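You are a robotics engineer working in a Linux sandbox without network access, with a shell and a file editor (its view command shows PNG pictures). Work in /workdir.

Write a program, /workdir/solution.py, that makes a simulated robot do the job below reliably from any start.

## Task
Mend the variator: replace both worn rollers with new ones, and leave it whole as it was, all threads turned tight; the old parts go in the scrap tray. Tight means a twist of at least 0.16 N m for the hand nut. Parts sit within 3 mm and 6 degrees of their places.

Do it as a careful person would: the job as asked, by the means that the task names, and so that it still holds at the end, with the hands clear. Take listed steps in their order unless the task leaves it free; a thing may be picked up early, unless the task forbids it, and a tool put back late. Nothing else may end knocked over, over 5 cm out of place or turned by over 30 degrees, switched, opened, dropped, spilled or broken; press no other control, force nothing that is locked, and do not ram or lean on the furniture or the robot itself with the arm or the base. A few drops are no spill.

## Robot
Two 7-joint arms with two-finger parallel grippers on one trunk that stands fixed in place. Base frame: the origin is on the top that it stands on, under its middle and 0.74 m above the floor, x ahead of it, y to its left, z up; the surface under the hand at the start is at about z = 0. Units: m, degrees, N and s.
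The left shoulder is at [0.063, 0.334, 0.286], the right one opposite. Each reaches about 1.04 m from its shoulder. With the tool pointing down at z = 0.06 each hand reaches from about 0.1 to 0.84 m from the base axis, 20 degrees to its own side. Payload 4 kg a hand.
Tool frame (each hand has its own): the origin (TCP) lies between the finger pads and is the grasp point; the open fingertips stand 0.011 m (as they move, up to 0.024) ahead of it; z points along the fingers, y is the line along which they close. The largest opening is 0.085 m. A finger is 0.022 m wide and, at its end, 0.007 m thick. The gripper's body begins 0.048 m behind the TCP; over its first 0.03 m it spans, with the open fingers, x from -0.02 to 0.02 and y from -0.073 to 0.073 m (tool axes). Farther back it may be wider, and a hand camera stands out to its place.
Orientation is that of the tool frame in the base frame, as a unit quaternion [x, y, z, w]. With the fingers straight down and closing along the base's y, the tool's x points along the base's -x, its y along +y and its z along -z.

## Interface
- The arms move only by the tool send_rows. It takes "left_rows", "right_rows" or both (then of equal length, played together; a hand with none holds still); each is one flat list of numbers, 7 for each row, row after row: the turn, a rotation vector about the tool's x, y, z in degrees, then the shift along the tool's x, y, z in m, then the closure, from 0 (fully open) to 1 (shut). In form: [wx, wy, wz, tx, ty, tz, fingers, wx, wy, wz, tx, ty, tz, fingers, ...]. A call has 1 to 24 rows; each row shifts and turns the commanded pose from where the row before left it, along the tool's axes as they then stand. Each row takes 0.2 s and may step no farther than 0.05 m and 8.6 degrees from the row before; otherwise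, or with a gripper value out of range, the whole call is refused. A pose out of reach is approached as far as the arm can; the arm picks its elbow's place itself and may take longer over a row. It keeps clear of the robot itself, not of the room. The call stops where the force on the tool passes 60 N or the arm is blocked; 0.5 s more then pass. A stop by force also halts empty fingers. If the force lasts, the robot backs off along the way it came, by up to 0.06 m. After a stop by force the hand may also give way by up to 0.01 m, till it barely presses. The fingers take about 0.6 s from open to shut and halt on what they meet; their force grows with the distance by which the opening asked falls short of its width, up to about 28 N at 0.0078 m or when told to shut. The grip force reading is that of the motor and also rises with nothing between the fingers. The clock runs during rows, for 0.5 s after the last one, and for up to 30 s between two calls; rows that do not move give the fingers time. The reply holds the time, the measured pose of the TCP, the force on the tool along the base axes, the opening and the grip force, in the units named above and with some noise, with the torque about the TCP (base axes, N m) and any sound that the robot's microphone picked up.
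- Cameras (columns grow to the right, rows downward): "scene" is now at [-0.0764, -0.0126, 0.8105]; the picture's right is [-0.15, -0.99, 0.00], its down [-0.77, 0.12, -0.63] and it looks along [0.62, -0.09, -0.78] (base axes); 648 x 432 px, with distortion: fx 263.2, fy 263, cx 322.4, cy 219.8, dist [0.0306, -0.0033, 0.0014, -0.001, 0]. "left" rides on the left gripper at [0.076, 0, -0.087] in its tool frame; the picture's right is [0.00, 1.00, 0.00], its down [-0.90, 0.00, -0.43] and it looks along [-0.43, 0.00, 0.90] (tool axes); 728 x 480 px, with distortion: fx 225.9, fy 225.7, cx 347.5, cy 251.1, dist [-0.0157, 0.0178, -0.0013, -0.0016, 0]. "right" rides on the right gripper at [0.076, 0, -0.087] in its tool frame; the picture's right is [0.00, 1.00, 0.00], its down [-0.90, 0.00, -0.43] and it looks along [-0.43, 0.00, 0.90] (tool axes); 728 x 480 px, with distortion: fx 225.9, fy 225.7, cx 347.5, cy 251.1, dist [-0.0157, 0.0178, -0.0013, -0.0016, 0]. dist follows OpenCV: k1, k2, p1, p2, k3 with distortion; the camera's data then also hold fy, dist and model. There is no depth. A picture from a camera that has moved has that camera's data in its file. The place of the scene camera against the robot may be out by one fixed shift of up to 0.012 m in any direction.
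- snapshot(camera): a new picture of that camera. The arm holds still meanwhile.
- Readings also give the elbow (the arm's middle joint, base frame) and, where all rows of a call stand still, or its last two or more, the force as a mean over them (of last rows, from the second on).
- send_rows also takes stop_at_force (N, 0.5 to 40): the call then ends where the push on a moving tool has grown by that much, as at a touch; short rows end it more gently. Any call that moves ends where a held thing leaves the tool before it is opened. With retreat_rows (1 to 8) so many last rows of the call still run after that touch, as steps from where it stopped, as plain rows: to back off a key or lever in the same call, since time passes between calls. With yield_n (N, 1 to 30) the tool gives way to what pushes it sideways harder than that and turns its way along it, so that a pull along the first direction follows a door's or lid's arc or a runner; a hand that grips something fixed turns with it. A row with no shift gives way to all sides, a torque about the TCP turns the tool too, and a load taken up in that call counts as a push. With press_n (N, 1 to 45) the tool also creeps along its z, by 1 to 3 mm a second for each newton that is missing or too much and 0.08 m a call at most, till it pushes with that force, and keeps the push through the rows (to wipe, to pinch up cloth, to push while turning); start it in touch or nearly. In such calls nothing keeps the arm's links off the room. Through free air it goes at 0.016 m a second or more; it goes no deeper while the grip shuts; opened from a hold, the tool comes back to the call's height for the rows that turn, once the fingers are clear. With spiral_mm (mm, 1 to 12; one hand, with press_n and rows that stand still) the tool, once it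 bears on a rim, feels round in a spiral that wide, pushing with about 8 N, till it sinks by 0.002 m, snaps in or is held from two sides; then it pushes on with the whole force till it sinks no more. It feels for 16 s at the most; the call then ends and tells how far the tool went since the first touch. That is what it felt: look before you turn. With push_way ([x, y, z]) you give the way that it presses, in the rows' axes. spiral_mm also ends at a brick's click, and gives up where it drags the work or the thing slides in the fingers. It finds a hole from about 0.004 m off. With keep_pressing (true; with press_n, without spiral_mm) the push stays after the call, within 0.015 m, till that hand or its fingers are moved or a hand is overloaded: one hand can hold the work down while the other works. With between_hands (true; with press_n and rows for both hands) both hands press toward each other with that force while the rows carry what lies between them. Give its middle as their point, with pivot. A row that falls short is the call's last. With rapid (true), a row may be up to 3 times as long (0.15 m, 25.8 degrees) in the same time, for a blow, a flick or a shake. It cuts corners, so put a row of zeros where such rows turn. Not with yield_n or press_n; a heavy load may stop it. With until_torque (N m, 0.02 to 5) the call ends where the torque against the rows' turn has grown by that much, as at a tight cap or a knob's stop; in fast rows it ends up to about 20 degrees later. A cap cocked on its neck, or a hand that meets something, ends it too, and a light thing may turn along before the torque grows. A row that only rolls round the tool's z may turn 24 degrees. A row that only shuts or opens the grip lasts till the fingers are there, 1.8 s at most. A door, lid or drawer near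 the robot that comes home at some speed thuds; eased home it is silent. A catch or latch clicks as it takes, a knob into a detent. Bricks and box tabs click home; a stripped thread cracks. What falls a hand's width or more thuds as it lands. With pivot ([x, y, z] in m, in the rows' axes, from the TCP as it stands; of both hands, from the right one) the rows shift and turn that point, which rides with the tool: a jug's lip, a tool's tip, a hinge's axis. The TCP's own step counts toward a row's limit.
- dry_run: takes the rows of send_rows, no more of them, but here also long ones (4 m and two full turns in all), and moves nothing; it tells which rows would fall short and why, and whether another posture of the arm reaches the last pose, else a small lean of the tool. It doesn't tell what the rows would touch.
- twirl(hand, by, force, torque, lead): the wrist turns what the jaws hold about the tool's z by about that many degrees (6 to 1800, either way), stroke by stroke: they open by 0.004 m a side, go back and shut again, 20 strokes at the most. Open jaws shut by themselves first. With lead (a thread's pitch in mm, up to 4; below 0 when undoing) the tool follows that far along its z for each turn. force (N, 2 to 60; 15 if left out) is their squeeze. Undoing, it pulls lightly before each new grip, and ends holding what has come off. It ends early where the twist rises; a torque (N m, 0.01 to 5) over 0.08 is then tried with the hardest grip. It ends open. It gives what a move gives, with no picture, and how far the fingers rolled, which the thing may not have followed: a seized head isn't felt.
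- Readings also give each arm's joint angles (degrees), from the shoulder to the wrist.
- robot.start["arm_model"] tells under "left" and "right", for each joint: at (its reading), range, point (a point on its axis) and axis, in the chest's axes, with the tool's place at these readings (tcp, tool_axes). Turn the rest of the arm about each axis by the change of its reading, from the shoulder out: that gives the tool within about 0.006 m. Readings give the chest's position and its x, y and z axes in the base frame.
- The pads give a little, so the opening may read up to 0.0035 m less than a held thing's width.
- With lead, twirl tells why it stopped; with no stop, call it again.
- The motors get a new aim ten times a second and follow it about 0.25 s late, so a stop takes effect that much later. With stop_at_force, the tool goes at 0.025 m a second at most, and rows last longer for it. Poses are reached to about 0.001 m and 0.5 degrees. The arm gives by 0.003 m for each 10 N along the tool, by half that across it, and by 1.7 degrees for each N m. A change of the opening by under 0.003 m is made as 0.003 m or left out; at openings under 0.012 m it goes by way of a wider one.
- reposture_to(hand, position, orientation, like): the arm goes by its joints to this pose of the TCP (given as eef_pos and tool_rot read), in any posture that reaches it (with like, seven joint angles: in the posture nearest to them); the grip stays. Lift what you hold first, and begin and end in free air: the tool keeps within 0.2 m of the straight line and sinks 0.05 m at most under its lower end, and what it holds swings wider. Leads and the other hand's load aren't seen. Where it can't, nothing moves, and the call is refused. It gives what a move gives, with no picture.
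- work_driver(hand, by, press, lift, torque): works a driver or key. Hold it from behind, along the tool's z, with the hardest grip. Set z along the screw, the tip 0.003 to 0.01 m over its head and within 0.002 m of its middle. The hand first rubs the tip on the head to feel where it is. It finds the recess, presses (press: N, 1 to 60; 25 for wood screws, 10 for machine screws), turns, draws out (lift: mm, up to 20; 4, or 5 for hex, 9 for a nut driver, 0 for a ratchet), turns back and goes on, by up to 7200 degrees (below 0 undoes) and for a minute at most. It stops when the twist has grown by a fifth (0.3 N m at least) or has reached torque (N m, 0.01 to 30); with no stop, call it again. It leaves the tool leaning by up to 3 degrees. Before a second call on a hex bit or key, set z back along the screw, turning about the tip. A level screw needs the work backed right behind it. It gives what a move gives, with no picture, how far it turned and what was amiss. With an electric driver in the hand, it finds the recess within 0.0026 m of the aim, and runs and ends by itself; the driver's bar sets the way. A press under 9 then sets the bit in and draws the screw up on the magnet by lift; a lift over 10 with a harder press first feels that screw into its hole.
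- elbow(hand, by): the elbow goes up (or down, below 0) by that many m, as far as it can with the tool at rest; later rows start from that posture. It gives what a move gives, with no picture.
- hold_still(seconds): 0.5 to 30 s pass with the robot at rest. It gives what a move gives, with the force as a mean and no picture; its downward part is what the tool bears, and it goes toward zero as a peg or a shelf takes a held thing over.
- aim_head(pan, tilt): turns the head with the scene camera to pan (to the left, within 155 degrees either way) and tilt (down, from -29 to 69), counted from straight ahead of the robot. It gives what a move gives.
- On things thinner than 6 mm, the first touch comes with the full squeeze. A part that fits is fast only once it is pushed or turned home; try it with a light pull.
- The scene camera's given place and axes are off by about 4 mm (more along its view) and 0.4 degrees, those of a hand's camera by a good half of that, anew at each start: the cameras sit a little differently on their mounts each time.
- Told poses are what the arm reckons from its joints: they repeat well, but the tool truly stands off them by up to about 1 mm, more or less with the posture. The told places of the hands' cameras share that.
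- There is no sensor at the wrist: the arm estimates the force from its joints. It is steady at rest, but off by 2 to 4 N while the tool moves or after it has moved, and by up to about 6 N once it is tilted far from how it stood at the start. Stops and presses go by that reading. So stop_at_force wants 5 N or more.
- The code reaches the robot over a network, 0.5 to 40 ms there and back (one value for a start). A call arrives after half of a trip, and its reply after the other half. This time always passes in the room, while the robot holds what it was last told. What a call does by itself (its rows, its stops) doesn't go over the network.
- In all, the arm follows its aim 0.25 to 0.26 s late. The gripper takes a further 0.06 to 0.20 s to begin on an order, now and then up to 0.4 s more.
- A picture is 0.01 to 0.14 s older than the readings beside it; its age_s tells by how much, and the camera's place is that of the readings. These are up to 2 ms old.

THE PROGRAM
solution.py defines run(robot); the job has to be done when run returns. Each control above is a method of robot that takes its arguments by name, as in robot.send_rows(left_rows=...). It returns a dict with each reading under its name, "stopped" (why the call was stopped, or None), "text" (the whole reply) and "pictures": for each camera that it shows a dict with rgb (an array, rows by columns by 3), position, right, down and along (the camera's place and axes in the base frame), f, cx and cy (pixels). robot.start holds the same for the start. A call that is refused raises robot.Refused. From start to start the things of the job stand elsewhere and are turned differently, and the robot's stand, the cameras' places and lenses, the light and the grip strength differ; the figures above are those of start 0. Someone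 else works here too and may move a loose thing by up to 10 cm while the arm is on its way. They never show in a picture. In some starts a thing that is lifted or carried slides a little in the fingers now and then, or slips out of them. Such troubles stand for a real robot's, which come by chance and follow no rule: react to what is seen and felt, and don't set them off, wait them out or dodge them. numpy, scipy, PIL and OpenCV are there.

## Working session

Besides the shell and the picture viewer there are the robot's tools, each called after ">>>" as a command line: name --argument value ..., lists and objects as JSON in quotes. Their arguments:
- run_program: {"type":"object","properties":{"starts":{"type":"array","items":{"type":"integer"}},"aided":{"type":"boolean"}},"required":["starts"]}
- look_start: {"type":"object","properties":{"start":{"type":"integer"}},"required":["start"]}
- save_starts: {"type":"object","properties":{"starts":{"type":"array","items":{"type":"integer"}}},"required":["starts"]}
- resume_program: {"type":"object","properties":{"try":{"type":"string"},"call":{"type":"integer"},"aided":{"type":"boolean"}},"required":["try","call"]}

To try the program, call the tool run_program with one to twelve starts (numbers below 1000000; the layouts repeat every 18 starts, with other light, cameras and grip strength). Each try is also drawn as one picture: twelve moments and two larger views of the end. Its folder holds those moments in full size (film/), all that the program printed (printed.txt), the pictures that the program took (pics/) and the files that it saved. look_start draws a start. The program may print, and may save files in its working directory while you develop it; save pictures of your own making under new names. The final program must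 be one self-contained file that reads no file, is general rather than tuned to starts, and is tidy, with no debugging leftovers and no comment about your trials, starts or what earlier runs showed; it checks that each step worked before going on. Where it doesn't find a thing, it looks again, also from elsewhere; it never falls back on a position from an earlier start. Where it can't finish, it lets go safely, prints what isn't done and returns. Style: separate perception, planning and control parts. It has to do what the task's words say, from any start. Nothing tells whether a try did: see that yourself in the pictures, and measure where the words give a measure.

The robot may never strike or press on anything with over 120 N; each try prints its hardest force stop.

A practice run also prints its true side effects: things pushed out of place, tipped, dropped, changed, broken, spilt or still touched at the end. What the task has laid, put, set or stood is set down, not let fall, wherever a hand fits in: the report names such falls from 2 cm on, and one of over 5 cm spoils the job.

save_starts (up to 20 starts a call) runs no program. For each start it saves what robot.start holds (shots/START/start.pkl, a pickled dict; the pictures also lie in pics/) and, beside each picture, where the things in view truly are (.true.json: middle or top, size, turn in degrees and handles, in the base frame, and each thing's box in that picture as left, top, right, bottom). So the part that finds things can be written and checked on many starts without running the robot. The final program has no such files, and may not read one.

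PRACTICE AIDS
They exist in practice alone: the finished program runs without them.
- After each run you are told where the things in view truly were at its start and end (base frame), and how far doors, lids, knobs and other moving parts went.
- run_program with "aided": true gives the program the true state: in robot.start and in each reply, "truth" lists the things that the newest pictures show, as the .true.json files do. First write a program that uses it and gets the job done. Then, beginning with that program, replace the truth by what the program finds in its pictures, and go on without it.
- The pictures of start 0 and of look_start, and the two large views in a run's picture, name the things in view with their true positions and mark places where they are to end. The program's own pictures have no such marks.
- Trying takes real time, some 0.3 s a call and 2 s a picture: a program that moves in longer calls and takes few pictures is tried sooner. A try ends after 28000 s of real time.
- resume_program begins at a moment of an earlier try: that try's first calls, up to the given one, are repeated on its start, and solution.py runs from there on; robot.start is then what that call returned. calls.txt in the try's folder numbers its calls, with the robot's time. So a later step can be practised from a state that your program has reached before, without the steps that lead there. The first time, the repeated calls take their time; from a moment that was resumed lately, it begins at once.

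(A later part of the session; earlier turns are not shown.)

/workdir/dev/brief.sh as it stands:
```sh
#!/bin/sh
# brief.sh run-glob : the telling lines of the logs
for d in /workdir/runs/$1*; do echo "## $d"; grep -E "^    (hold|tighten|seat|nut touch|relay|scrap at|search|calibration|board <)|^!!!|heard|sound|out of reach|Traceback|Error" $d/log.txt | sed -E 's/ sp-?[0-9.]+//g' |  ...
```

```bash
cd /workdir; sh dev/brief.sh 016 130 | grep -v "board <\|scrap at\|calibration"; grep -B8 -A22 "slipped" runs/016_start5/log.txt | cut -c1-200
```

```text
## /workdir/runs/016_start3
    hold worn roller <[-0.2, -0.0, 27.0] ax[-0.1, -57.3]> -> <[-1.3, 0.0, 26.2] ax[-0.1, -57.3]>
    hold worn roller <[-0.1, 0.0, 27.4] ax[-0.0, 57.3]> -> <[1.3, -0.3, 25.2] ax[-0.0, 57.3]>
    hold new roller <[0.6, -0.0, 20.9] ax[-0.1, -57.3]> -> <[-0.9, -0.0, 23.5] ax[-0.1, -57.3]>
    hold new roller <[0.3, -0.0, 21.2] ax[0.1, -57.3]> -> <[-0.3, -0.0, 22.0] ax[0.1, -57.3]>
    hold ramp plate <[0.2, -0.0, 36.3] ax[-0.2, 0.0]> -> <[0.5, 1.3, 35.5] ax[0.1, 0.0]>
    seat ramp plate True [-0.1, 0.1, 0.7]
    hold dust cover <[0.4, 0.0, 54.2] ax[0.1, 0.1]> -> <[-0.0, 1.5, 54.4] ax[0.7, 0.1]>
    seat dust cover True [0.1, -0.3, -0.5]
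    hold washer <[-0.5, 0.0, 24.3] ax[0.1, -0.1]> -> <[-0.9, 1.0, 24.4] ax[-0.2, -0.1]>
    seat washer True [0.0, -0.2, -0.6]
    hold hand nut <[-0.2, -0.0, 24.4] ax[0.0, 0.0]> -> <[-2.8, 1.2, 24.6] ax[0.4, -0.0]>
    nut touch True [0.5, -0.4, -0.4]
    tighten [0.005139 -0.04934 -0.04195] [-0.01857 -0.09146 -0.04769]
    tighten [0.3663 0.5391 0.3836] [0.1417 0.02817 0.1223]
!!! The variator is mended.
## /workdir/runs/016_start4
    hold worn roller <[0.4, -0.0, 26.6] ax[-0.1, -57.3]> -> <[-0.4, 0.0, 24.1] ax[-0.1, -57.3]>
    hold worn roller <[0.1, -0.0, 26.7] ax[0.2, 57.3]> -> <[1.3, 0.2, 24.7] ax[0.2, 57.3]>
    hold new roller <[0.2, -0.0, 21.0] ax[-0.3, -57.3]> -> <[-0.6, 0.0, 21.5] ax[-0.3, -57.3]>
    hold new roller <[0.2, 0.0, 20.5] ax[-0.0, -57.3]> -> <[0.1, 0.0, 21.1] ax[-0.0, -57.3]>
    hold ramp plate <[0.6, -0.0, 36.6] ax[-0.0, 0.1]> -> <[0.3, -0.5, 36.0] ax[0.7, 0.1]>
    seat ramp plate True [0.2, 0.1, 0.9]
    hold dust cover <[0.8, 0.0, 53.9] ax[0.0, 0.0]> -> <[0.5, -0.5, 54.0] ax[0.5, 0.1]>
    seat dust cover True [-0.1, -0.7, 0.1]
    hold washer <[0.0, -0.0, 24.0] ax[0.3, 0.0]> -> <[1.9, -0.2, 23.7] ax[0.7, 0.1]>
    seat washer True [0.1, -0.4, -0.4]
    hold hand nut <[-0.1, -0.0, 25.1] ax[0.2, 0.0]> -> <[1.4, 0.2, 25.3] ax[0.4, 0.0]>
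    nut touch True [0.6, 0.1, -0.4]
    tighten [-0.1399 -0.04009 0.07105] [0.02826 -0.08831 0.003349]
    tighten [0.7858 0.4077 0.3617] [0.1781 0.1194 0.1398]
!!! The variator is mended.
## /workdir/runs/016_start5
    hold worn roller <[0.2, 0.0, 25.9] ax[0.2, -57.3]> -> <[-0.2, 0.2, 25.6] ax[0.2, -57.3]>
    hold worn roller <[0.1, -0.0, 26.6] ax[0.0, 57.3]> -> <[1.9, 0.3, 27.7] ax[0.0, 57.3]>
    hold new roller <[-0.4, -0.0, 21.4] ax[0.1, -57.3]> -> <[-1.6, -0.0, 21.6] ax[0.1, -57.3]>
    hold new roller <[-0.2, 0.0, 22.0] ax[0.0, -57.3]> -> <[-0.6, -0.0, 22.4] ax[0.0, -57.3]>
    hold ramp plate <[0.2, 0.0, 36.5] ax[0.1, -0.1]> -> <[0.0, 1.4, 35.6] ax[0.1, -0.1]>
    seat ramp plate True [-0.2, -0.0, 0.6]
    hold dust cover <[-0.4, 0.0, 54.4] ax[0.2, 0.0]> -> <[-0.9, 1.2, 54.0] ax[0.5, 0.0]>
    seat dust cover True [-0.4, -0.4, 0.2]
!!! Trying again: the washer slipped out of the fingers.
    search washer []
    search washer [<[638.4, -81.2, 9.0] ax[-0.0, 0.0]>]
    hold washer <[0.1, 0.0, 23.8] ax[-0.0, -0.2]> -> <[0.1, 1.2, 23.3] ax[0.1, -0.2]>
    seat washer True [0.0, -0.2, -0.2]
    hold hand nut <[0.3, -0.0, 24.7] ax[0.1, 0.1]> -> <[-0.3, -0.4, 24.3] ax[-0.2, 0.0]>
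    nut touch True [0.2, -0.2, 0.1]
    tighten [0.8199 0.4399 0.6077] [0.07129 0.05398 0.1538]
!!! The variator is mended.
## /workdir/runs/016_start6
    hold worn roller <[-0.3, -0.0, 26.4] ax[0.0, -57.3]> -> <[-2.1, -0.0, 24.0] ax[0.0, -57.3]>
    hold worn roller <[-0.2, 0.0, 26.6] ax[0.1, 57.3]> -> <[0.8, 0.2, 23.8] ax[0.1, 57.3]>
    hold new roller <[-0.6, 0.0, 21.1] ax[-0.3, -57.3]> -> <[-0.7, -0.0, 21.1] ax[-0.3, -57.3]>
    relay T<[731.4, -219.3, 35.6] y-250.7 l50.0>
    hold new roller <[-0.1, -0.0, 21.1] ax[0.0, -57.3]> -> <[0.4, 0.0, 21.2] ax[0.0, -57.3]>
    hold ramp plate <[-0.3, -0.0, 36.5] ax[0.2, -0.2]> -> <[-0.3, -0.6, 35.9] ax[0.6, -0.1]>
    seat ramp plate True [-0.4, 0.2, 0.6]
    hold dust cover <[0.5, 0.0, 54.2] ax[-0.3, 0.1]> -> <[0.3, -0.6, 53.9] ax[-0.2, 0.2]>
    seat dust cover True [0.3, -0.5, 0.3]
    hold washer <[-0.1, 0.0, 24.1] ax[-0.1, -0.1]> -> <[-0.6, -0.5, 23.3] ax[-0.6, -0.1]>
    seat washer True [0.5, -0.1, 0.2]
    hold hand nut <[-0.1, 0.0, 24.7] ax[0.1, -0.1]> -> <[-0.1, 1.5, 24.3] ax[0.5, -0.1]>
    nut touch True [0.5, 0.3, -0.2]
    tighten [-0.05279 -0.02924 -0.04533] [0.02287 0.008867 -0.1007]
    tighten [0.5815 0.5689 0.3286] [0.05846 0.1282 0.1015]
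!!! The variator is mended.
## /workdir/runs/016_start7
    hold worn roller <[-0.3, -0.0, 26.4] ax[0.3, -57.3]> -> <[1.0, 0.0, 24.5] ax[0.3, -57.3]>
    hold worn roller <[0.2, 0.0, 27.0] ax[-0.0, 57.3]> -> <[2.2, 0.4, 25.2] ax[-0.0, 57.3]>
    relay T<[691.8, -129.7, 38.3] y-100.3 l0.0>
    hold new roller <[0.5, -0.0, 21.6] ax[-0.1, -57.3]> -> <[-1.0, 0.0, 23.1] ax[-0.1, -57.3]>
    hold new roller <[-0.6, -0.0, 21.1] ax[0.1, -57.3]> -> <[-1.1, -0.0, 21.3] ax[0.1, -57.3]>
    hold ramp plate <[-0.1, -0.0, 36.9] ax[-0.0, 0.2]> -> <[-0.1, 0.7, 36.2] ax[-0.0, 0.2]>
    seat ramp plate True [0.0, 0.1, 0.8]
    hold dust cover <[0.5, -0.0, 54.3] ax[-0.1, 0.1]> -> <[0.4, 0.8, 54.0] ax[0.1, 0.0]>
    seat dust cover True [-0.2, -0.5, 0.1]
    hold washer <[-0.7, 0.0, 23.6] ax[0.1, -0.2]> -> <[-0.5, 0.8, 22.9] ax[0.4, -0.2]>
    seat washer True [0.0, 0.1, 0.1]
    hold hand nut <[0.5, 0.0, 23.8] ax[-0.2, -0.2]> -> <[-0.8, -1.2, 23.5] ax[-0.2, -0.3]>
    nut touch True [0.5, -0.2, -0.4]
    tighten [0.0723 -0.04603 -0.05594] [-0.135 -0.07327 -0.04692]
    tighten [0.08469 0.08129 0.01731] [-0.004621 -0.02499 -0.09441]
    tighten [0.5285 0.3706 0.5139] [-0.0313 -0.05481 0.02357]
!!! The variator is mended.
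## /workdir/runs/016_start8
    hold worn roller <[0.4, 0.0, 27.0] ax[0.1, -57.3]> -> <[-1.4, -0.0, 25.6] ax[0.1, -57.3]>
    hold worn roller <[0.3, 0.0, 26.9] ax[0.1, 57.3]> -> <[2.3, 0.6, 24.9] ax[0.1, 57.3]>
    hold new roller <[-0.3, 0.0, 20.9] ax[-0.2, -57.3]> -> <[1.1, -0.0, 19.0] ax[-0.2, -57.3]>
    hold new roller <[0.3, 0.0, 21.4] ax[0.3, -57.3]> -> <[-0.8, -0.0, 23.0] ax[0.3, -57.3]>
    hold ramp plate <[-0.1, 0.0, 36.7] ax[-0.1, -0.0]> -> <[-0.1, -0.8, 36.1] ax[0.4, 0.0]>
    seat ramp plate True [-0.0, -0.3, 0.8]
    hold dust cover <[0.4, -0.0, 54.2] ax[-0.0, 0.1]> -> <[0.1, -0.6, 60.3] ax[0.1, 0.1]>
    seat dust cover True [-0.1, -0.1, 0.3]
    hold washer <[-0.2, 0.0, 23.2] ax[-0.1, -0.1]> -> <[-0.6, -0.6, 22.7] ax[0.1, -0.1]>
    seat washer True [0.2, -0.5, 0.1]
    hold hand nut <[0.1, 0.0, 24.4] ax[0.2, -0.0]> -> <[1.2, -0.3, 33.9] ax[0.1, -0.0]>
    nut touch True [0.7, -0.3, -0.3]
    tighten [0.1199 0.07852 0.1603] [0.1244 0.09321 -0.0361]
    tighten [0.2909 0.5109 0.6489] [0.07236 0.07042 0.0974]
!!! The variator is mended.
=== step 9 put the washer on (after call 152)
153 270.4 send 9  [626.5, -82.8, 77.2] y-90.0 g48.4 F[1.6, 0.4, 0.3] Tz-0.03 j-30,50  
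154 snap 
    pick washer <[625.8, -82.8, 9.0] ax[0.0, -0.0] sp-0.5> -> <[626.8, -82.9, 9.0] ax[0.0, 0.0] sp0.0> G(T<[625.8, -82.8, 32.6] y-90.0 l0.0> faces=False)
155 271.2 send 1  [626.1, -83.6, 53.7] y-90.0 g48.4 F[2.4, 0.0, 1.0] Tz-0.13 j-29,50  
156 272.7 send 5 stop_=6.0 [626.8, -83.4, 32.2] y-90.0 g48.4 F[1.5, 0.4, 0.8] Tz-0.12 j-30,49  
157 274.3 send 1  [626.8, -83.5, 32.5] y-90.0 g34.0 F[1.4, -0.1, 0.2] Tz-0.13 j-30,49  
158 276.1 send 15  [626.3, -83.7, 188.9] y-90.0 g0.0 F[0.9, -0.6, 0.2] Tz-0.14 j-32,53  stopped in row 7 (right hand): the held thing left the tool; the comma
!!! Trying again: the washer slipped out of the fingers.
159 277.0 send 1  [626.3, -83.7, 188.9] y-90.0 g32.0 F[0.6, -0.6, 0.6] Tz-0.13 j-32,53  
160 277.9 send 2  [625.9, -83.7, 209.1] y-90.0 g32.0 F[1.7, -0.7, -0.6] Tz-0.13 j-32,54  
161 280.0 send 8  [470.8, -307.0, 203.0] y-90.0 g32.0 F[1.0, 0.4, -0.9] Tz-0.09 j-37,70  
162 snap 
      T clamp washer [635, -81, 12] yaw -1.0 tilt 0
    variator <[472.4, -230.5, 95.9] ax[-0.0, 0.0] sp0.0> [472.4, -230.9]
    is_on washer <[472.4, -230.9, 137.0] ax[0.0, 0.0] sp0.0> 0 0.40559897
163 281.2 send 3  [471.4, -383.0, 213.0] y-90.0 g32.0 F[0.7, -0.3, 1.1] Tz-0.11 j-38,81  
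164 snap 
    search washer []
165 283.1 send 6  [613.0, -282.8, 272.8] y-90.0 g32.0 F[-0.1, 0.0, 0.3] Tz-0.12 j-35,71  
166 snap 
    search washer [<[638.4, -81.2, 9.0] ax[-0.0, 0.0] sp0.0>]
167 285.6 send 9  [638.6, -80.8, 77.4] y-90.0 g48.0 F[1.2, -0.1, -0.3] Tz-0.27 j-28,52  
168 snap 
    pick washer <[638.4, -81.2, 9.0] ax[-0.0, 0.0] sp0.0> -> <[636.2, -81.8, 9.0] ax[-0.0, -0.0] sp-0.0> G(T<[638.4, -81.2, 32.6] y-90.0 l0.0> faces=False)
169 286.4 send 1  [636.7, -82.1, 55.0] y-90.2 g48.0 F[-0.3, -0.2, 0.7] Tz-0.13 j-28,52  
170 287.9 send 5 stop_=6.0 [635.8, -81.9, 33.0] y-90.0 g48.0 F[1.2, 1.0, 0.8] Tz-0.21 j-29,50  
171 289.5 send 1  [635.6, -81.9, 32.8] y-90.0 g34.0 F[1.4, 0.8, 1.0] Tz-0.21 j-29,50  
172 293.0 send 15  [471.9, -231.2, 192.4] y-89.9 g34.0 F[1.8, 0.3, -1.2] Tz-0.12 j-37,58  
173 snap 
      T clamp washer [472, -230, 172] yaw -1.0 tilt 0
```

>>> run_program --starts '[9,10,11,12,14,15,16,17,19,20,21,22]' --aided true

```text
start 9: the program ran to its end; ended at 414 s after 220 calls; force stops 0; side effects: none; picture: runs/017_start9/film.png
truly, at the start (base frame, m): fan pulley middle [0.52, -0.23, 0.053], turned 0.0 degrees; sliding pulley middle [0.52, -0.23, 0.089], turned 0.0 degrees; variator roller middle [0.719, -0.249, 0.02], turned 180.0 degrees; variator roller middle [0.714, -0.302, 0.02], turned 110.0 degrees; dust cover middle [0.52, -0.23, 0.116], turned 0.0 degrees; clamp washer middle [0.52, -0.23, 0.14], turned 0.0 degrees; hand nut middle [0.52, -0.23, 0.152], turned 0.0 degrees; scrap top [0.79, -0.08, 0.013], turned 0.0 degrees; variator stand middle [0.52, -0.23, 0.082], turned 0.0 degrees; variator leaflet middle [0.576, 0.137, 0.133], turned 4.0 degrees
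truly, at the end (base frame, m): fan pulley middle [0.52, -0.231, 0.053], turned 0.0 degrees; sliding pulley middle [0.52, -0.231, 0.089], turned 0.0 degrees; dust cover middle [0.52, -0.231, 0.116], turned 0.0 degrees; clamp washer middle [0.52, -0.23, 0.14], turned 0.0 degrees; hand nut middle [0.52, -0.231, 0.152], turned 23.0 degrees; worn roller middle [0.81, -0.082, 0.025], turned 0.0 degrees; worn roller middle [0.779, -0.082, 0.024], turned -180.0 degrees; scrap top [0.79, -0.081, 0.013], turned 0.0 degrees; variator leaflet middle [0.576, 0.137, 0.133], turned 4.0 degrees; scrap tray middle [0.79, -0.081, 0.024], turned 0.0 degrees; variator board middle [0.52, -0.156, 0.011], turned 0.0 degrees; variator stand middle [0.52, -0.231, 0.082], turned 0.0 degrees
Trying again: the fingers missed the hand nut.
The variator is mended.

start 10: the program ran to its end; ended at 439 s after 242 calls; force stops 0; side effects: none; picture: runs/017_start10/film.png
truly, at the start (base frame, m): fan pulley middle [0.52, -0.23, 0.053], turned 0.0 degrees; sliding pulley middle [0.52, -0.23, 0.089], turned 0.0 degrees; variator roller middle [0.623, -0.229, 0.02], turned -160.0 degrees; variator roller middle [0.685, -0.175, 0.02], turned -143.0 degrees; dust cover middle [0.52, -0.23, 0.116], turned 0.0 degrees; clamp washer middle [0.52, -0.23, 0.14], turned 0.0 degrees; hand nut middle [0.52, -0.23, 0.152], turned 0.0 degrees; scrap top [0.79, -0.08, 0.013], turned 0.0 degrees; variator leaflet middle [0.514, 0.163, 0.133], turned 12.0 degrees; variator board middle [0.52, -0.155, 0.011], turned 0.0 degrees; variator stand middle [0.52, -0.23, 0.082], turned 0.0 degrees
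truly, at the end (base frame, m): fan pulley middle [0.52, -0.229, 0.053], turned 0.0 degrees; sliding pulley middle [0.52, -0.229, 0.089], turned 1.0 degrees; variator roller middle [0.5, -0.263, 0.093], turned -119.0 degrees; variator roller middle [0.538, -0.196, 0.094], turned -118.0 degrees; dust cover middle [0.52, -0.229, 0.116], turned 0.0 degrees; clamp washer middle [0.52, -0.229, 0.14], turned 0.0 degrees; hand nut middle [0.52, -0.229, 0.152], turned 72.0 degrees; worn roller middle [0.818, -0.078, 0.025], turned 0.0 degrees; worn roller middle [0.778, -0.078, 0.024], turned -180.0 degrees; scrap top [0.79, -0.08, 0.013], turned 0.0 degrees; variator stand middle [0.52, -0.229, 0.082], turned 0.0 degrees; variator board middle [0.52, -0.154, 0.011], turned 0.0 degrees; variator leaflet middle [0.514, 0.163, 0.133], turned 12.0 degrees; scrap tray middle [0.79, -0.08, 0.024], turned 0.0 degrees
Trying again: the fingers missed the dust cover.
Trying again: the hand nut slipped out of the fingers.
Could not check the whole: the variator does not look whole. Not done: check the whole.

start 11: the program ran to its end; ended at 431 s after 226 calls; force stops 0; side effects: none; picture: runs/017_start11/film.png
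truly, at the start (base frame, m): fan pulley middle [0.52, -0.23, 0.053], turned 0.0 degrees; sliding pulley middle [0.52, -0.23, 0.089], turned 0.0 degrees; variator roller middle [0.633, -0.354, 0.009], turned 0.0 degrees; variator roller middle [0.726, -0.316, 0.02], turned 42.0 degrees; dust cover middle [0.52, -0.23, 0.116], turned 0.0 degrees; clamp washer middle [0.52, -0.23, 0.14], turned 0.0 degrees; hand nut middle [0.52, -0.23, 0.152], turned 0.0 degrees; scrap top [0.79, -0.08, 0.013], turned 0.0 degrees; variator leaflet middle [0.518, 0.148, 0.133], turned 0.0 degrees; variator stand middle [0.52, -0.23, 0.082], turned 0.0 degrees; variator board middle [0.52, -0.155, 0.011], turned 0.0 degrees
truly, at the end (base frame, m): fan pulley middle [0.521, -0.23, 0.053], turned 0.0 degrees; sliding pulley middle [0.521, -0.23, 0.089], turned 0.0 degrees; variator roller middle [0.54, -0.197, 0.094], turned 61.0 degrees; dust cover middle [0.52, -0.23, 0.116], turned 0.0 degrees; clamp washer middle [0.521, -0.229, 0.14], turned 0.0 degrees; hand nut middle [0.52, -0.23, 0.152], turned 87.0 degrees; worn roller middle [0.815, -0.062, 0.025], turned 1.0 degrees; worn roller middle [0.78, -0.08, 0.024], turned -180.0 degrees; scrap top [0.79, -0.08, 0.013], turned 0.0 degrees; scrap tray middle [0.79, -0.08, 0.024], turned 0.0 degrees; variator leaflet middle [0.518, 0.148, 0.133], turned 0.0 degrees; variator board middle [0.52, -0.155, 0.011], turned 0.0 degrees; variator stand middle [0.52, -0.23, 0.082], turned 0.0 degrees
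The variator is mended.

start 12: the program ran to its end; ended at 521 s after 302 calls; force stops 0; side effects: none; picture: runs/017_start12/film.png
truly, at the start (base frame, m): fan pulley middle [0.52, -0.23, 0.053], turned 0.0 degrees; sliding pulley middle [0.52, -0.23, 0.089], turned 0.0 degrees; variator roller middle [0.676, -0.138, 0.021], turned -62.0 degrees; variator roller middle [0.631, -0.346, 0.009], turned -169.0 degrees; dust cover middle [0.52, -0.23, 0.116], turned 0.0 degrees; clamp washer middle [0.52, -0.23, 0.14], turned 0.0 degrees; hand nut middle [0.52, -0.23, 0.152], turned 0.0 degrees; scrap top [0.79, -0.08, 0.013], turned 0.0 degrees; variator leaflet middle [0.586, 0.151, 0.133], turned 2.0 degrees; variator stand middle [0.52, -0.23, 0.082], turned 0.0 degrees; variator board middle [0.52, -0.155, 0.011], turned 0.0 degrees
truly, at the end (base frame, m): fan pulley middle [0.52, -0.231, 0.053], turned 0.0 degrees; sliding pulley middle [0.52, -0.232, 0.089], turned 2.0 degrees; variator roller middle [0.538, -0.198, 0.094], turned 62.0 degrees; dust cover middle [0.519, -0.231, 0.116], turned 0.0 degrees; clamp washer middle [0.52, -0.231, 0.14], turned 0.0 degrees; hand nut middle [0.52, -0.231, 0.152], turned 131.0 degrees; worn roller middle [0.801, -0.082, 0.025], turned 1.0 degrees; worn roller middle [0.769, -0.083, 0.025], turned 179.0 degrees; scrap top [0.79, -0.081, 0.013], turned 0.0 degrees; variator leaflet middle [0.586, 0.151, 0.133], turned 2.0 degrees; variator board middle [0.52, -0.156, 0.011], turned 0.0 degrees; variator stand middle [0.52, -0.231, 0.082], turned 0.0 degrees; scrap tray middle [0.79, -0.081, 0.024], turned 0.0 degrees
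Trying again: the dust cover slipped out of the fingers.
Trying again: the hand nut slipped out of the fingers.
The variator is mended.

start 14: the program ran to its end; ended at 443 s after 236 calls; force stops 0; side effects: none; picture: runs/017_start14/film.png
truly, at the start (base frame, m): fan pulley middle [0.52, -0.23, 0.053], turned 0.0 degrees; sliding pulley middle [0.52, -0.23, 0.089], turned 0.0 degrees; variator roller middle [0.709, -0.26, 0.02], turned 4.0 degrees; variator roller middle [0.721, -0.16, 0.02], turned -106.0 degrees; dust cover middle [0.52, -0.23, 0.116], turned 0.0 degrees; clamp washer middle [0.52, -0.23, 0.14], turned 0.0 degrees; hand nut middle [0.52, -0.23, 0.152], turned 0.0 degrees; scrap top [0.79, -0.08, 0.013], turned 0.0 degrees; variator stand middle [0.52, -0.23, 0.082], turned 0.0 degrees; variator leaflet middle [0.544, 0.139, 0.133], turned 1.0 degrees
truly, at the end (base frame, m): fan pulley middle [0.519, -0.231, 0.053], turned 0.0 degrees; sliding pulley middle [0.52, -0.231, 0.089], turned 1.0 degrees; variator roller middle [0.5, -0.265, 0.093], turned -119.0 degrees; dust cover middle [0.52, -0.231, 0.116], turned 0.0 degrees; clamp washer middle [0.52, -0.231, 0.14], turned 0.0 degrees; hand nut middle [0.519, -0.231, 0.152], turned 63.0 degrees; worn roller middle [0.82, -0.1, 0.025], turned 0.0 degrees; worn roller middle [0.788, -0.082, 0.025], turned -180.0 degrees; scrap top [0.79, -0.081, 0.013], turned 0.0 degrees; variator leaflet middle [0.544, 0.139, 0.133], turned 1.0 degrees; scrap tray middle [0.79, -0.081, 0.024], turned 0.0 degrees; variator board middle [0.52, -0.156, 0.011], turned 0.0 degrees; variator stand middle [0.519, -0.231, 0.082], turned 0.0 degrees
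The variator is mended.

start 15: the program ran to its end; ended at 421 s after 219 calls; force stops 0; side effects: none; picture: runs/017_start15/film.png
truly, at the start (base frame, m): fan pulley middle [0.52, -0.23, 0.053], turned 0.0 degrees; sliding pulley middle [0.52, -0.23, 0.089], turned 0.0 degrees; variator roller middle [0.721, -0.29, 0.02], turned -97.0 degrees; variator roller middle [0.718, -0.226, 0.02], turned -180.0 degrees; dust cover middle [0.52, -0.23, 0.116], turned 0.0 degrees; clamp washer middle [0.52, -0.23, 0.14], turned 0.0 degrees; hand nut middle [0.52, -0.23, 0.152], turned 0.0 degrees; scrap top [0.79, -0.08, 0.013], turned 0.0 degrees; variator leaflet middle [0.516, 0.131, 0.133], turned 0.0 degrees
truly, at the end (base frame, m): fan pulley middle [0.52, -0.231, 0.053], turned 0.0 degrees; sliding pulley middle [0.52, -0.231, 0.089], turned 0.0 degrees; variator roller middle [0.501, -0.265, 0.093], turned -120.0 degrees; variator roller middle [0.54, -0.198, 0.093], turned -120.0 degrees; dust cover middle [0.52, -0.23, 0.116], turned 0.0 degrees; clamp washer middle [0.52, -0.23, 0.14], turned 0.0 degrees; hand nut middle [0.52, -0.231, 0.152], turned 80.0 degrees; worn roller middle [0.807, -0.082, 0.025], turned 1.0 degrees; worn roller middle [0.767, -0.081, 0.024], turned -180.0 degrees; scrap top [0.79, -0.081, 0.013], turned 0.0 degrees; scrap tray middle [0.79, -0.081, 0.024], turned 0.0 degrees; variator leaflet middle [0.516, 0.131, 0.133], turned 0.0 degrees; variator board middle [0.52, -0.156, 0.011], turned 0.0 degrees; variator stand middle [0.52, -0.231, 0.082], turned 0.0 degrees
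Trying again: the fingers missed the dust cover.
The variator is mended.

start 16: the program ran to its end; ended at 444 s after 227 calls; force stops 0; side effects: none; picture: runs/017_start16/film.png
truly, at the start (base frame, m): fan pulley middle [0.52, -0.23, 0.053], turned 0.0 degrees; sliding pulley middle [0.52, -0.23, 0.089], turned 0.0 degrees; variator roller middle [0.65, -0.139, 0.02], turned -60.0 degrees; variator roller middle [0.671, -0.236, 0.02], turned -92.0 degrees; dust cover middle [0.52, -0.23, 0.116], turned 0.0 degrees; clamp washer middle [0.52, -0.23, 0.14], turned 0.0 degrees; hand nut middle [0.52, -0.23, 0.152], turned 0.0 degrees; scrap top [0.79, -0.08, 0.013], turned 0.0 degrees; variator leaflet middle [0.589, 0.163, 0.133], turned 10.0 degrees; variator board middle [0.52, -0.155, 0.011], turned 0.0 degrees
truly, at the end (base frame, m): fan pulley middle [0.519, -0.23, 0.053], turned 0.0 degrees; sliding pulley middle [0.519, -0.23, 0.089], turned 0.0 degrees; variator roller middle [0.538, -0.197, 0.093], turned 60.0 degrees; variator roller middle [0.499, -0.263, 0.094], turned -120.0 degrees; dust cover middle [0.519, -0.23, 0.116], turned 0.0 degrees; clamp washer middle [0.519, -0.23, 0.14], turned 0.0 degrees; hand nut middle [0.519, -0.23, 0.152], turned 74.0 degrees; worn roller middle [0.809, -0.081, 0.025], turned 0.0 degrees; worn roller middle [0.778, -0.081, 0.024], turned 180.0 degrees; scrap top [0.789, -0.08, 0.013], turned 0.0 degrees; variator leaflet middle [0.589, 0.163, 0.133], turned 10.0 degrees; scrap tray middle [0.789, -0.08, 0.024], turned 0.0 degrees; variator board middle [0.519, -0.155, 0.011], turned 0.0 degrees; variator stand middle [0.519, -0.23, 0.082], turned 0.0 degrees
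Trying again: the fingers missed the new roller.
The variator is mended.

start 17: the program ran to its end; ended at 410 s after 209 calls; force stops 0; side effects: none; picture: runs/017_start17/film.png
truly, at the start (base frame, m): fan pulley middle [0.52, -0.23, 0.053], turned 0.0 degrees; sliding pulley middle [0.52, -0.23, 0.089], turned 0.0 degrees; variator roller middle [0.679, -0.307, 0.02], turned -95.0 degrees; variator roller middle [0.704, -0.23, 0.02], turned -99.0 degrees; dust cover middle [0.52, -0.23, 0.116], turned 0.0 degrees; clamp washer middle [0.52, -0.23, 0.14], turned 0.0 degrees; hand nut middle [0.52, -0.23, 0.152], turned 0.0 degrees; scrap top [0.79, -0.08, 0.013], turned 0.0 degrees; variator leaflet middle [0.497, 0.158, 0.133], turned 10.0 degrees; variator stand middle [0.52, -0.23, 0.082], turned 0.0 degrees; variator board middle [0.52, -0.155, 0.011], turned 0.0 degrees; scrap tray middle [0.79, -0.08, 0.024], turned 0.0 degrees
truly, at the end (base frame, m): fan pulley middle [0.52, -0.229, 0.053], turned 2.0 degrees; sliding pulley middle [0.519, -0.229, 0.089], turned 0.0 degrees; variator roller middle [0.538, -0.196, 0.093], turned -120.0 degrees; variator roller middle [0.5, -0.261, 0.094], turned -120.0 degrees; dust cover middle [0.52, -0.229, 0.116], turned 0.0 degrees; clamp washer middle [0.52, -0.229, 0.14], turned 0.0 degrees; hand nut middle [0.52, -0.229, 0.152], turned 74.0 degrees; worn roller middle [0.815, -0.061, 0.025], turned 1.0 degrees; worn roller middle [0.777, -0.079, 0.024], turned -180.0 degrees; scrap top [0.79, -0.08, 0.013], turned 0.0 degrees; scrap tray middle [0.79, -0.08, 0.024], turned 0.0 degrees; variator leaflet middle [0.497, 0.158, 0.133], turned 10.0 degrees; variator board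 middle [0.52, -0.154, 0.011], turned 0.0 degrees; variator stand middle [0.52, -0.229, 0.082], turned 0.0 degrees
The variator is mended.

start 19: the program ran to its end; ended at 440 s after 225 calls; force stops 0; side effects: none; picture: runs/017_start19/film.png
truly, at the start (base frame, m): fan pulley middle [0.52, -0.23, 0.053], turned 0.0 degrees; sliding pulley middle [0.52, -0.23, 0.089], turned 0.0 degrees; variator roller middle [0.444, -0.349, 0.009], turned -33.0 degrees; variator roller middle [0.698, -0.306, 0.021], turned -115.0 degrees; dust cover middle [0.52, -0.23, 0.116], turned 0.0 degrees; clamp washer middle [0.52, -0.23, 0.14], turned 0.0 degrees; hand nut middle [0.52, -0.23, 0.152], turned 0.0 degrees; scrap top [0.79, -0.08, 0.013], turned 0.0 degrees
truly, at the end (base frame, m): fan pulley middle [0.52, -0.23, 0.053], turned 0.0 degrees; sliding pulley middle [0.52, -0.23, 0.089], turned 1.0 degrees; variator roller middle [0.501, -0.263, 0.094], turned 59.0 degrees; dust cover middle [0.52, -0.23, 0.116], turned 0.0 degrees; clamp washer middle [0.519, -0.23, 0.14], turned -5.0 degrees; hand nut middle [0.52, -0.23, 0.152], turned 63.0 degrees; worn roller middle [0.813, -0.099, 0.025], turned 0.0 degrees; worn roller middle [0.778, -0.081, 0.024], turned 180.0 degrees; scrap top [0.79, -0.08, 0.013], turned 0.0 degrees; variator leaflet middle [0.607, 0.155, 0.133], turned 1.0 degrees; scrap tray middle [0.79, -0.08, 0.024], turned 0.0 degrees; variator board middle [0.52, -0.155, 0.011], turned 0.0 degrees; variator stand middle [0.52, -0.23, 0.082], turned 0.0 degrees
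The variator is mended.

start 20: the program ran to its end; ended at 411 s after 209 calls; force stops 0; side effects: none; picture: runs/017_start20/film.png
truly, at the start (base frame, m): fan pulley middle [0.52, -0.23, 0.053], turned 0.0 degrees; sliding pulley middle [0.52, -0.23, 0.089], turned 0.0 degrees; variator roller middle [0.641, -0.149, 0.02], turned 126.0 degrees; variator roller middle [0.625, -0.19, 0.02], turned 85.0 degrees; dust cover middle [0.52, -0.23, 0.116], turned 0.0 degrees; clamp washer middle [0.52, -0.23, 0.14], turned 0.0 degrees; hand nut middle [0.52, -0.23, 0.152], turned 0.0 degrees; scrap top [0.79, -0.08, 0.013], turned 0.0 degrees; variator leaflet middle [0.49, 0.144, 0.133], turned -5.0 degrees; variator stand middle [0.52, -0.23, 0.082], turned 0.0 degrees
truly, at the end (base frame, m): fan pulley middle [0.519, -0.23, 0.053], turned 0.0 degrees; sliding pulley middle [0.518, -0.23, 0.089], turned 0.0 degrees; variator roller middle [0.499, -0.263, 0.093], turned 61.0 degrees; variator roller middle [0.537, -0.196, 0.093], turned 60.0 degrees; dust cover middle [0.519, -0.229, 0.116], turned 0.0 degrees; clamp washer middle [0.519, -0.23, 0.14], turned 0.0 degrees; hand nut middle [0.519, -0.23, 0.152], turned 77.0 degrees; worn roller middle [0.801, -0.08, 0.025], turned 0.0 degrees; worn roller middle [0.765, -0.08, 0.024], turned 180.0 degrees; scrap top [0.789, -0.08, 0.013], turned 0.0 degrees; scrap tray middle [0.789, -0.08, 0.024], turned 0.0 degrees; variator leaflet middle [0.49, 0.144, 0.133], turned -5.0 degrees; variator board middle [0.519, -0.155, 0.011], turned 0.0 degrees; variator stand middle [0.519, -0.23, 0.082], turned 0.0 degrees
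The variator is mended.

start 21: the program ran to its end; ended at 433 s after 238 calls; force stops 0; side effects: none; picture: runs/017_start21/film.png
truly, at the start (base frame, m): fan pulley middle [0.52, -0.23, 0.053], turned 0.0 degrees; sliding pulley middle [0.52, -0.23, 0.089], turned 0.0 degrees; variator roller middle [0.639, -0.149, 0.02], turned -132.0 degrees; variator roller middle [0.696, -0.313, 0.02], turned -41.0 degrees; dust cover middle [0.52, -0.23, 0.116], turned 0.0 degrees; clamp washer middle [0.52, -0.23, 0.14], turned 0.0 degrees; hand nut middle [0.52, -0.23, 0.152], turned 0.0 degrees; scrap top [0.79, -0.08, 0.013], turned 0.0 degrees; variator stand middle [0.52, -0.23, 0.082], turned 0.0 degrees; variator board middle [0.52, -0.155, 0.011], turned 0.0 degrees; variator leaflet middle [0.581, 0.148, 0.133], turned -3.0 degrees
truly, at the end (base frame, m): fan pulley middle [0.52, -0.231, 0.053], turned 1.0 degrees; sliding pulley middle [0.52, -0.232, 0.089], turned 1.0 degrees; variator roller middle [0.538, -0.198, 0.094], turned -119.0 degrees; dust cover middle [0.52, -0.231, 0.116], turned 0.0 degrees; clamp washer middle [0.52, -0.231, 0.14], turned 0.0 degrees; hand nut middle [0.52, -0.231, 0.152], turned 78.0 degrees; worn roller middle [0.807, -0.083, 0.025], turned 1.0 degrees; worn roller middle [0.777, -0.082, 0.024], turned -180.0 degrees; scrap top [0.79, -0.081, 0.013], turned 0.0 degrees; variator leaflet middle [0.581, 0.148, 0.133], turned -3.0 degrees; scrap tray middle [0.79, -0.081, 0.024], turned 0.0 degrees; variator board middle [0.52, -0.156, 0.011], turned 0.0 degrees; variator stand middle [0.52, -0.231, 0.082], turned 0.0 degrees
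The variator is mended.

start 22: the program ran to its end; ended at 410 s after 206 calls; force stops 0; side effects: none; picture: runs/017_start22/film.png
truly, at the start (base frame, m): fan pulley middle [0.52, -0.23, 0.053], turned 0.0 degrees; sliding pulley middle [0.52, -0.23, 0.089], turned 0.0 degrees; variator roller middle [0.652, -0.221, 0.02], turned -120.0 degrees; variator roller middle [0.698, -0.235, 0.02], turned -57.0 degrees; dust cover middle [0.52, -0.23, 0.116], turned 0.0 degrees; clamp washer middle [0.52, -0.23, 0.14], turned 0.0 degrees; hand nut middle [0.52, -0.23, 0.152], turned 0.0 degrees; scrap top [0.79, -0.08, 0.013], turned 0.0 degrees; variator leaflet middle [0.51, 0.148, 0.133], turned 7.0 degrees; variator stand middle [0.52, -0.23, 0.082], turned 0.0 degrees; variator board middle [0.52, -0.155, 0.011], turned 0.0 degrees
truly, at the end (base frame, m): fan pulley middle [0.52, -0.229, 0.053], turned -1.0 degrees; sliding pulley middle [0.52, -0.229, 0.089], turned -3.0 degrees; variator roller middle [0.541, -0.196, 0.094], turned -122.0 degrees; variator roller middle [0.5, -0.26, 0.094], turned -122.0 degrees; dust cover middle [0.52, -0.229, 0.116], turned 0.0 degrees; clamp washer middle [0.52, -0.229, 0.14], turned -2.0 degrees; hand nut middle [0.52, -0.229, 0.152], turned 76.0 degrees; worn roller middle [0.81, -0.078, 0.025], turned 0.0 degrees; worn roller middle [0.778, -0.078, 0.024], turned 180.0 degrees; scrap top [0.79, -0.079, 0.013], turned 0.0 degrees; variator stand middle [0.52, -0.229, 0.082], turned 0.0 degrees; variator board middle [0.52, -0.154, 0.011], turned 0.0 degrees; scrap tray middle [0.79, -0.079, 0.024], turned 0.0 degrees; variator leaflet middle [0.51, 0.148, 0.133], turned 7.0 degrees
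Could not check the whole: the variator does not look whole. Not done: check the whole.
```

```bash
cd /workdir; ls; ls runs 2>/dev/null | tail -20; wc -l src/*.py; cat dev/brief.sh; cat dev/t1.py
```

```text
build.py
dev
last.sh
m_left0.png
m_left1.png
m_right0.png
m_right1.png
m_scene0.png
m_scene1.png
mont.py
pics
runs
shots
solution.py
src
start0
v.png
v1.png
v2.png
015_start13
015_start2
016_start3
016_start4
016_start5
016_start6
016_start7
016_start8
017_start10
017_start11
017_start12
017_start14
017_start15
017_start16
017_start17
017_start19
017_start20
017_start21
017_start22
017_start9
  215 src/a_model.py
  242 src/b_view.py
  242 src/c_find.py
  325 src/d_plan.py
  153 src/e_arm.py
  681 src/f_job.py
 1858 total
#!/bin/sh
# brief.sh run-glob : the telling lines of the logs
for d in /workdir/runs/$1*; do echo "## $d"; grep -E "^    (hold|tighten|seat|nut touch|relay|scrap at|search|calibration|board <)|^!!!|heard|sound|out of reach|Traceback|Error" $d/log.txt | sed -E 's/ sp-?[0-9.]+//g' | cut -c1-${2:-170}; done
import sys,glob,pickle
exec(''.join(open(f).read() for f in sorted(glob.glob('/workdir/src/[a-f]_*.py'))))
np.set_printoptions(suppress=True, linewidth=200, precision=2)
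CAL=np.load('/workdir/dev/cal0.npy')
GAPS={'005f0':0.044,'005g':0.0355,'005g2':0.0355,'005h':0.05,'005h2':0.05,'006w0':0.034,'006w1':0.034,'006w2':0.05,'006c0':0.05,'006c1':0.05,'006c2':0.028,'006c3':0.028,'006c4':0.028,'006c5':0.028,'006r0':0.05,'006r1':0.05,'006r2':0.05,'006r3':0.05,'007p0':0.03,'007p1':0.03,'007p2':0.05}
def old(run,name,cal=CAL):
    d=pickle.load(open(glob.glob(f'/workdir/runs/{run}*/{name}.pkl')[0],'rb'))
    v=View(d['pic'],d.get('gap',GAPS.get(run+name,0.085)),Pose(np.array(d['p']),Rot.from_quat(d['q']).as_matrix()),cal); v.truth=d.get('truth'); v.name=run+name
    return v
def shot(k,cam):
    s=pickle.load(open(f'/workdir/shots/{k}/start.pkl','rb'))
    if cam=='scene': return View(s['pictures'][cam])
    return View(s['pictures'][cam],s[cam+'_finger_gap'],Pose(np.array(s[cam+'_eef_pos']),Rot.from_quat(s[cam+'_tool_rot']).as_matrix()))
def show(ims,cols=2,f='/workdir/v.png'):
    ims=list(ims)
    while len(ims)%cols: ims.append(np.zeros_like(ims[0]))
    cv2.imwrite(f,np.vstack([np.hstack(ims[i:i+cols]) for i in range(0,len(ims),cols)])[:,:,::-1])
def log(*a): pass
def replies(run):
    f=open(rundir(run)+'/replies.pkl','rb'); out=[]
    while True:
        try: out.append(pickle.load(f))
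        except Exception: break
    return out
def state(run,n):
    import base64,zlib
    W=open('/workdir/dev/wrap.py').read(); exec(W[W.index('def _load'):W.index('def skip')],globals())
    d=rundir(run)
    st=pickle.loads(zlib.decompress(base64.b64decode(open(f'{d}/state{n}.txt').read())))
    class S: pass
    s=S(); vars(s).update({k:_load(v,None) for k,v in st['vars'].items()}); s.call=st['call']; return s
def views(run,mount=None,gain=None,call0=0):
    """{call number: View} of all right-hand snapshots of a run"""
    if mount is None:
        d=rundir(run)
        ns=[int(f.split('state')[-1][:-4]) for f in glob.glob(d+'/state*.txt')]
        s=state(run,max(ns)); mount,gain=s.mount,s.gain; call0=state(run,min(ns)).call
    out={}; last=None
    for n,(name,kw,rep) in enumerate(replies(run)):
        if 'right_eef_pos' in rep: last=rep
        if name=='snapshot' and kw['camera']=='right':
            pic=dict(rep['pictures']['right']); pic['rgb']=cv2.imdecode(pic['png'],1)
            v=View(pic,last['right_finger_gap'],Pose(np.array(last['right_eef_pos']),Rot.from_quat(last['right_tool_rot']).as_matrix()),mount,gain)
            v.truth=rep.get('truth'); out[n+call0]=v
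    return out
def label(im,t):
    im=im.copy(); cv2.putText(im,str(t),(5,22),0,0.7,(255,0,0),2); return im
def P(p): return None if p is None else f'<{np.round(p.p*1000,1).tolist()} ax{np.round(np.degrees(p.axis[:2]),1).tolist()} sp{p.spin:.1f}>'
def things(v,name):
    t=v.truth or []
    return [x for x in (t.get('things',t) if isinstance(t,dict) else t) if x['name']==name]
def draw(v,items,s=4,at_=None,size=(320,260)):
    im=cv2.resize(v.rgb,None,fx=s,fy=s,interpolation=cv2.INTER_CUBIC)
    for part,pose,col in items:
      if pose is None: continue
      for sh in part.shapes:
        pts,_=silhouette(v,pose,sh[0])
        for u in v.project(pose(pts)): cv2.circle(im,tuple(np.rint((u+0.5)*s-0.5).astype(int).tolist()),1,col,-1)
    if at_ is None: return im
    u=(v.project(np.array(at_))*s).astype(int); u=np.clip(u,size,(im.shape[1]-size[0],im.shape[0]-size[1]))
    return im[u[1]-size[1]:u[1]+size[1],u[0]-size[0]:u[0]+size[0]]
def calls(run,pat):
    """snapshot call numbers whose following log lines match"""
    import re
    out=[];last=None
    for l in open(rundir(run)+'/log.txt'):
        m=re.match(r'(\d+) snap',l)
        if m: last=int(m.group(1))
        elif re.search(pat,l) and last not in out: out.append(last)
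    return out

def rundir(run): return sorted(glob.glob(f'/workdir/runs/{run}*'),key=len)[0]
```

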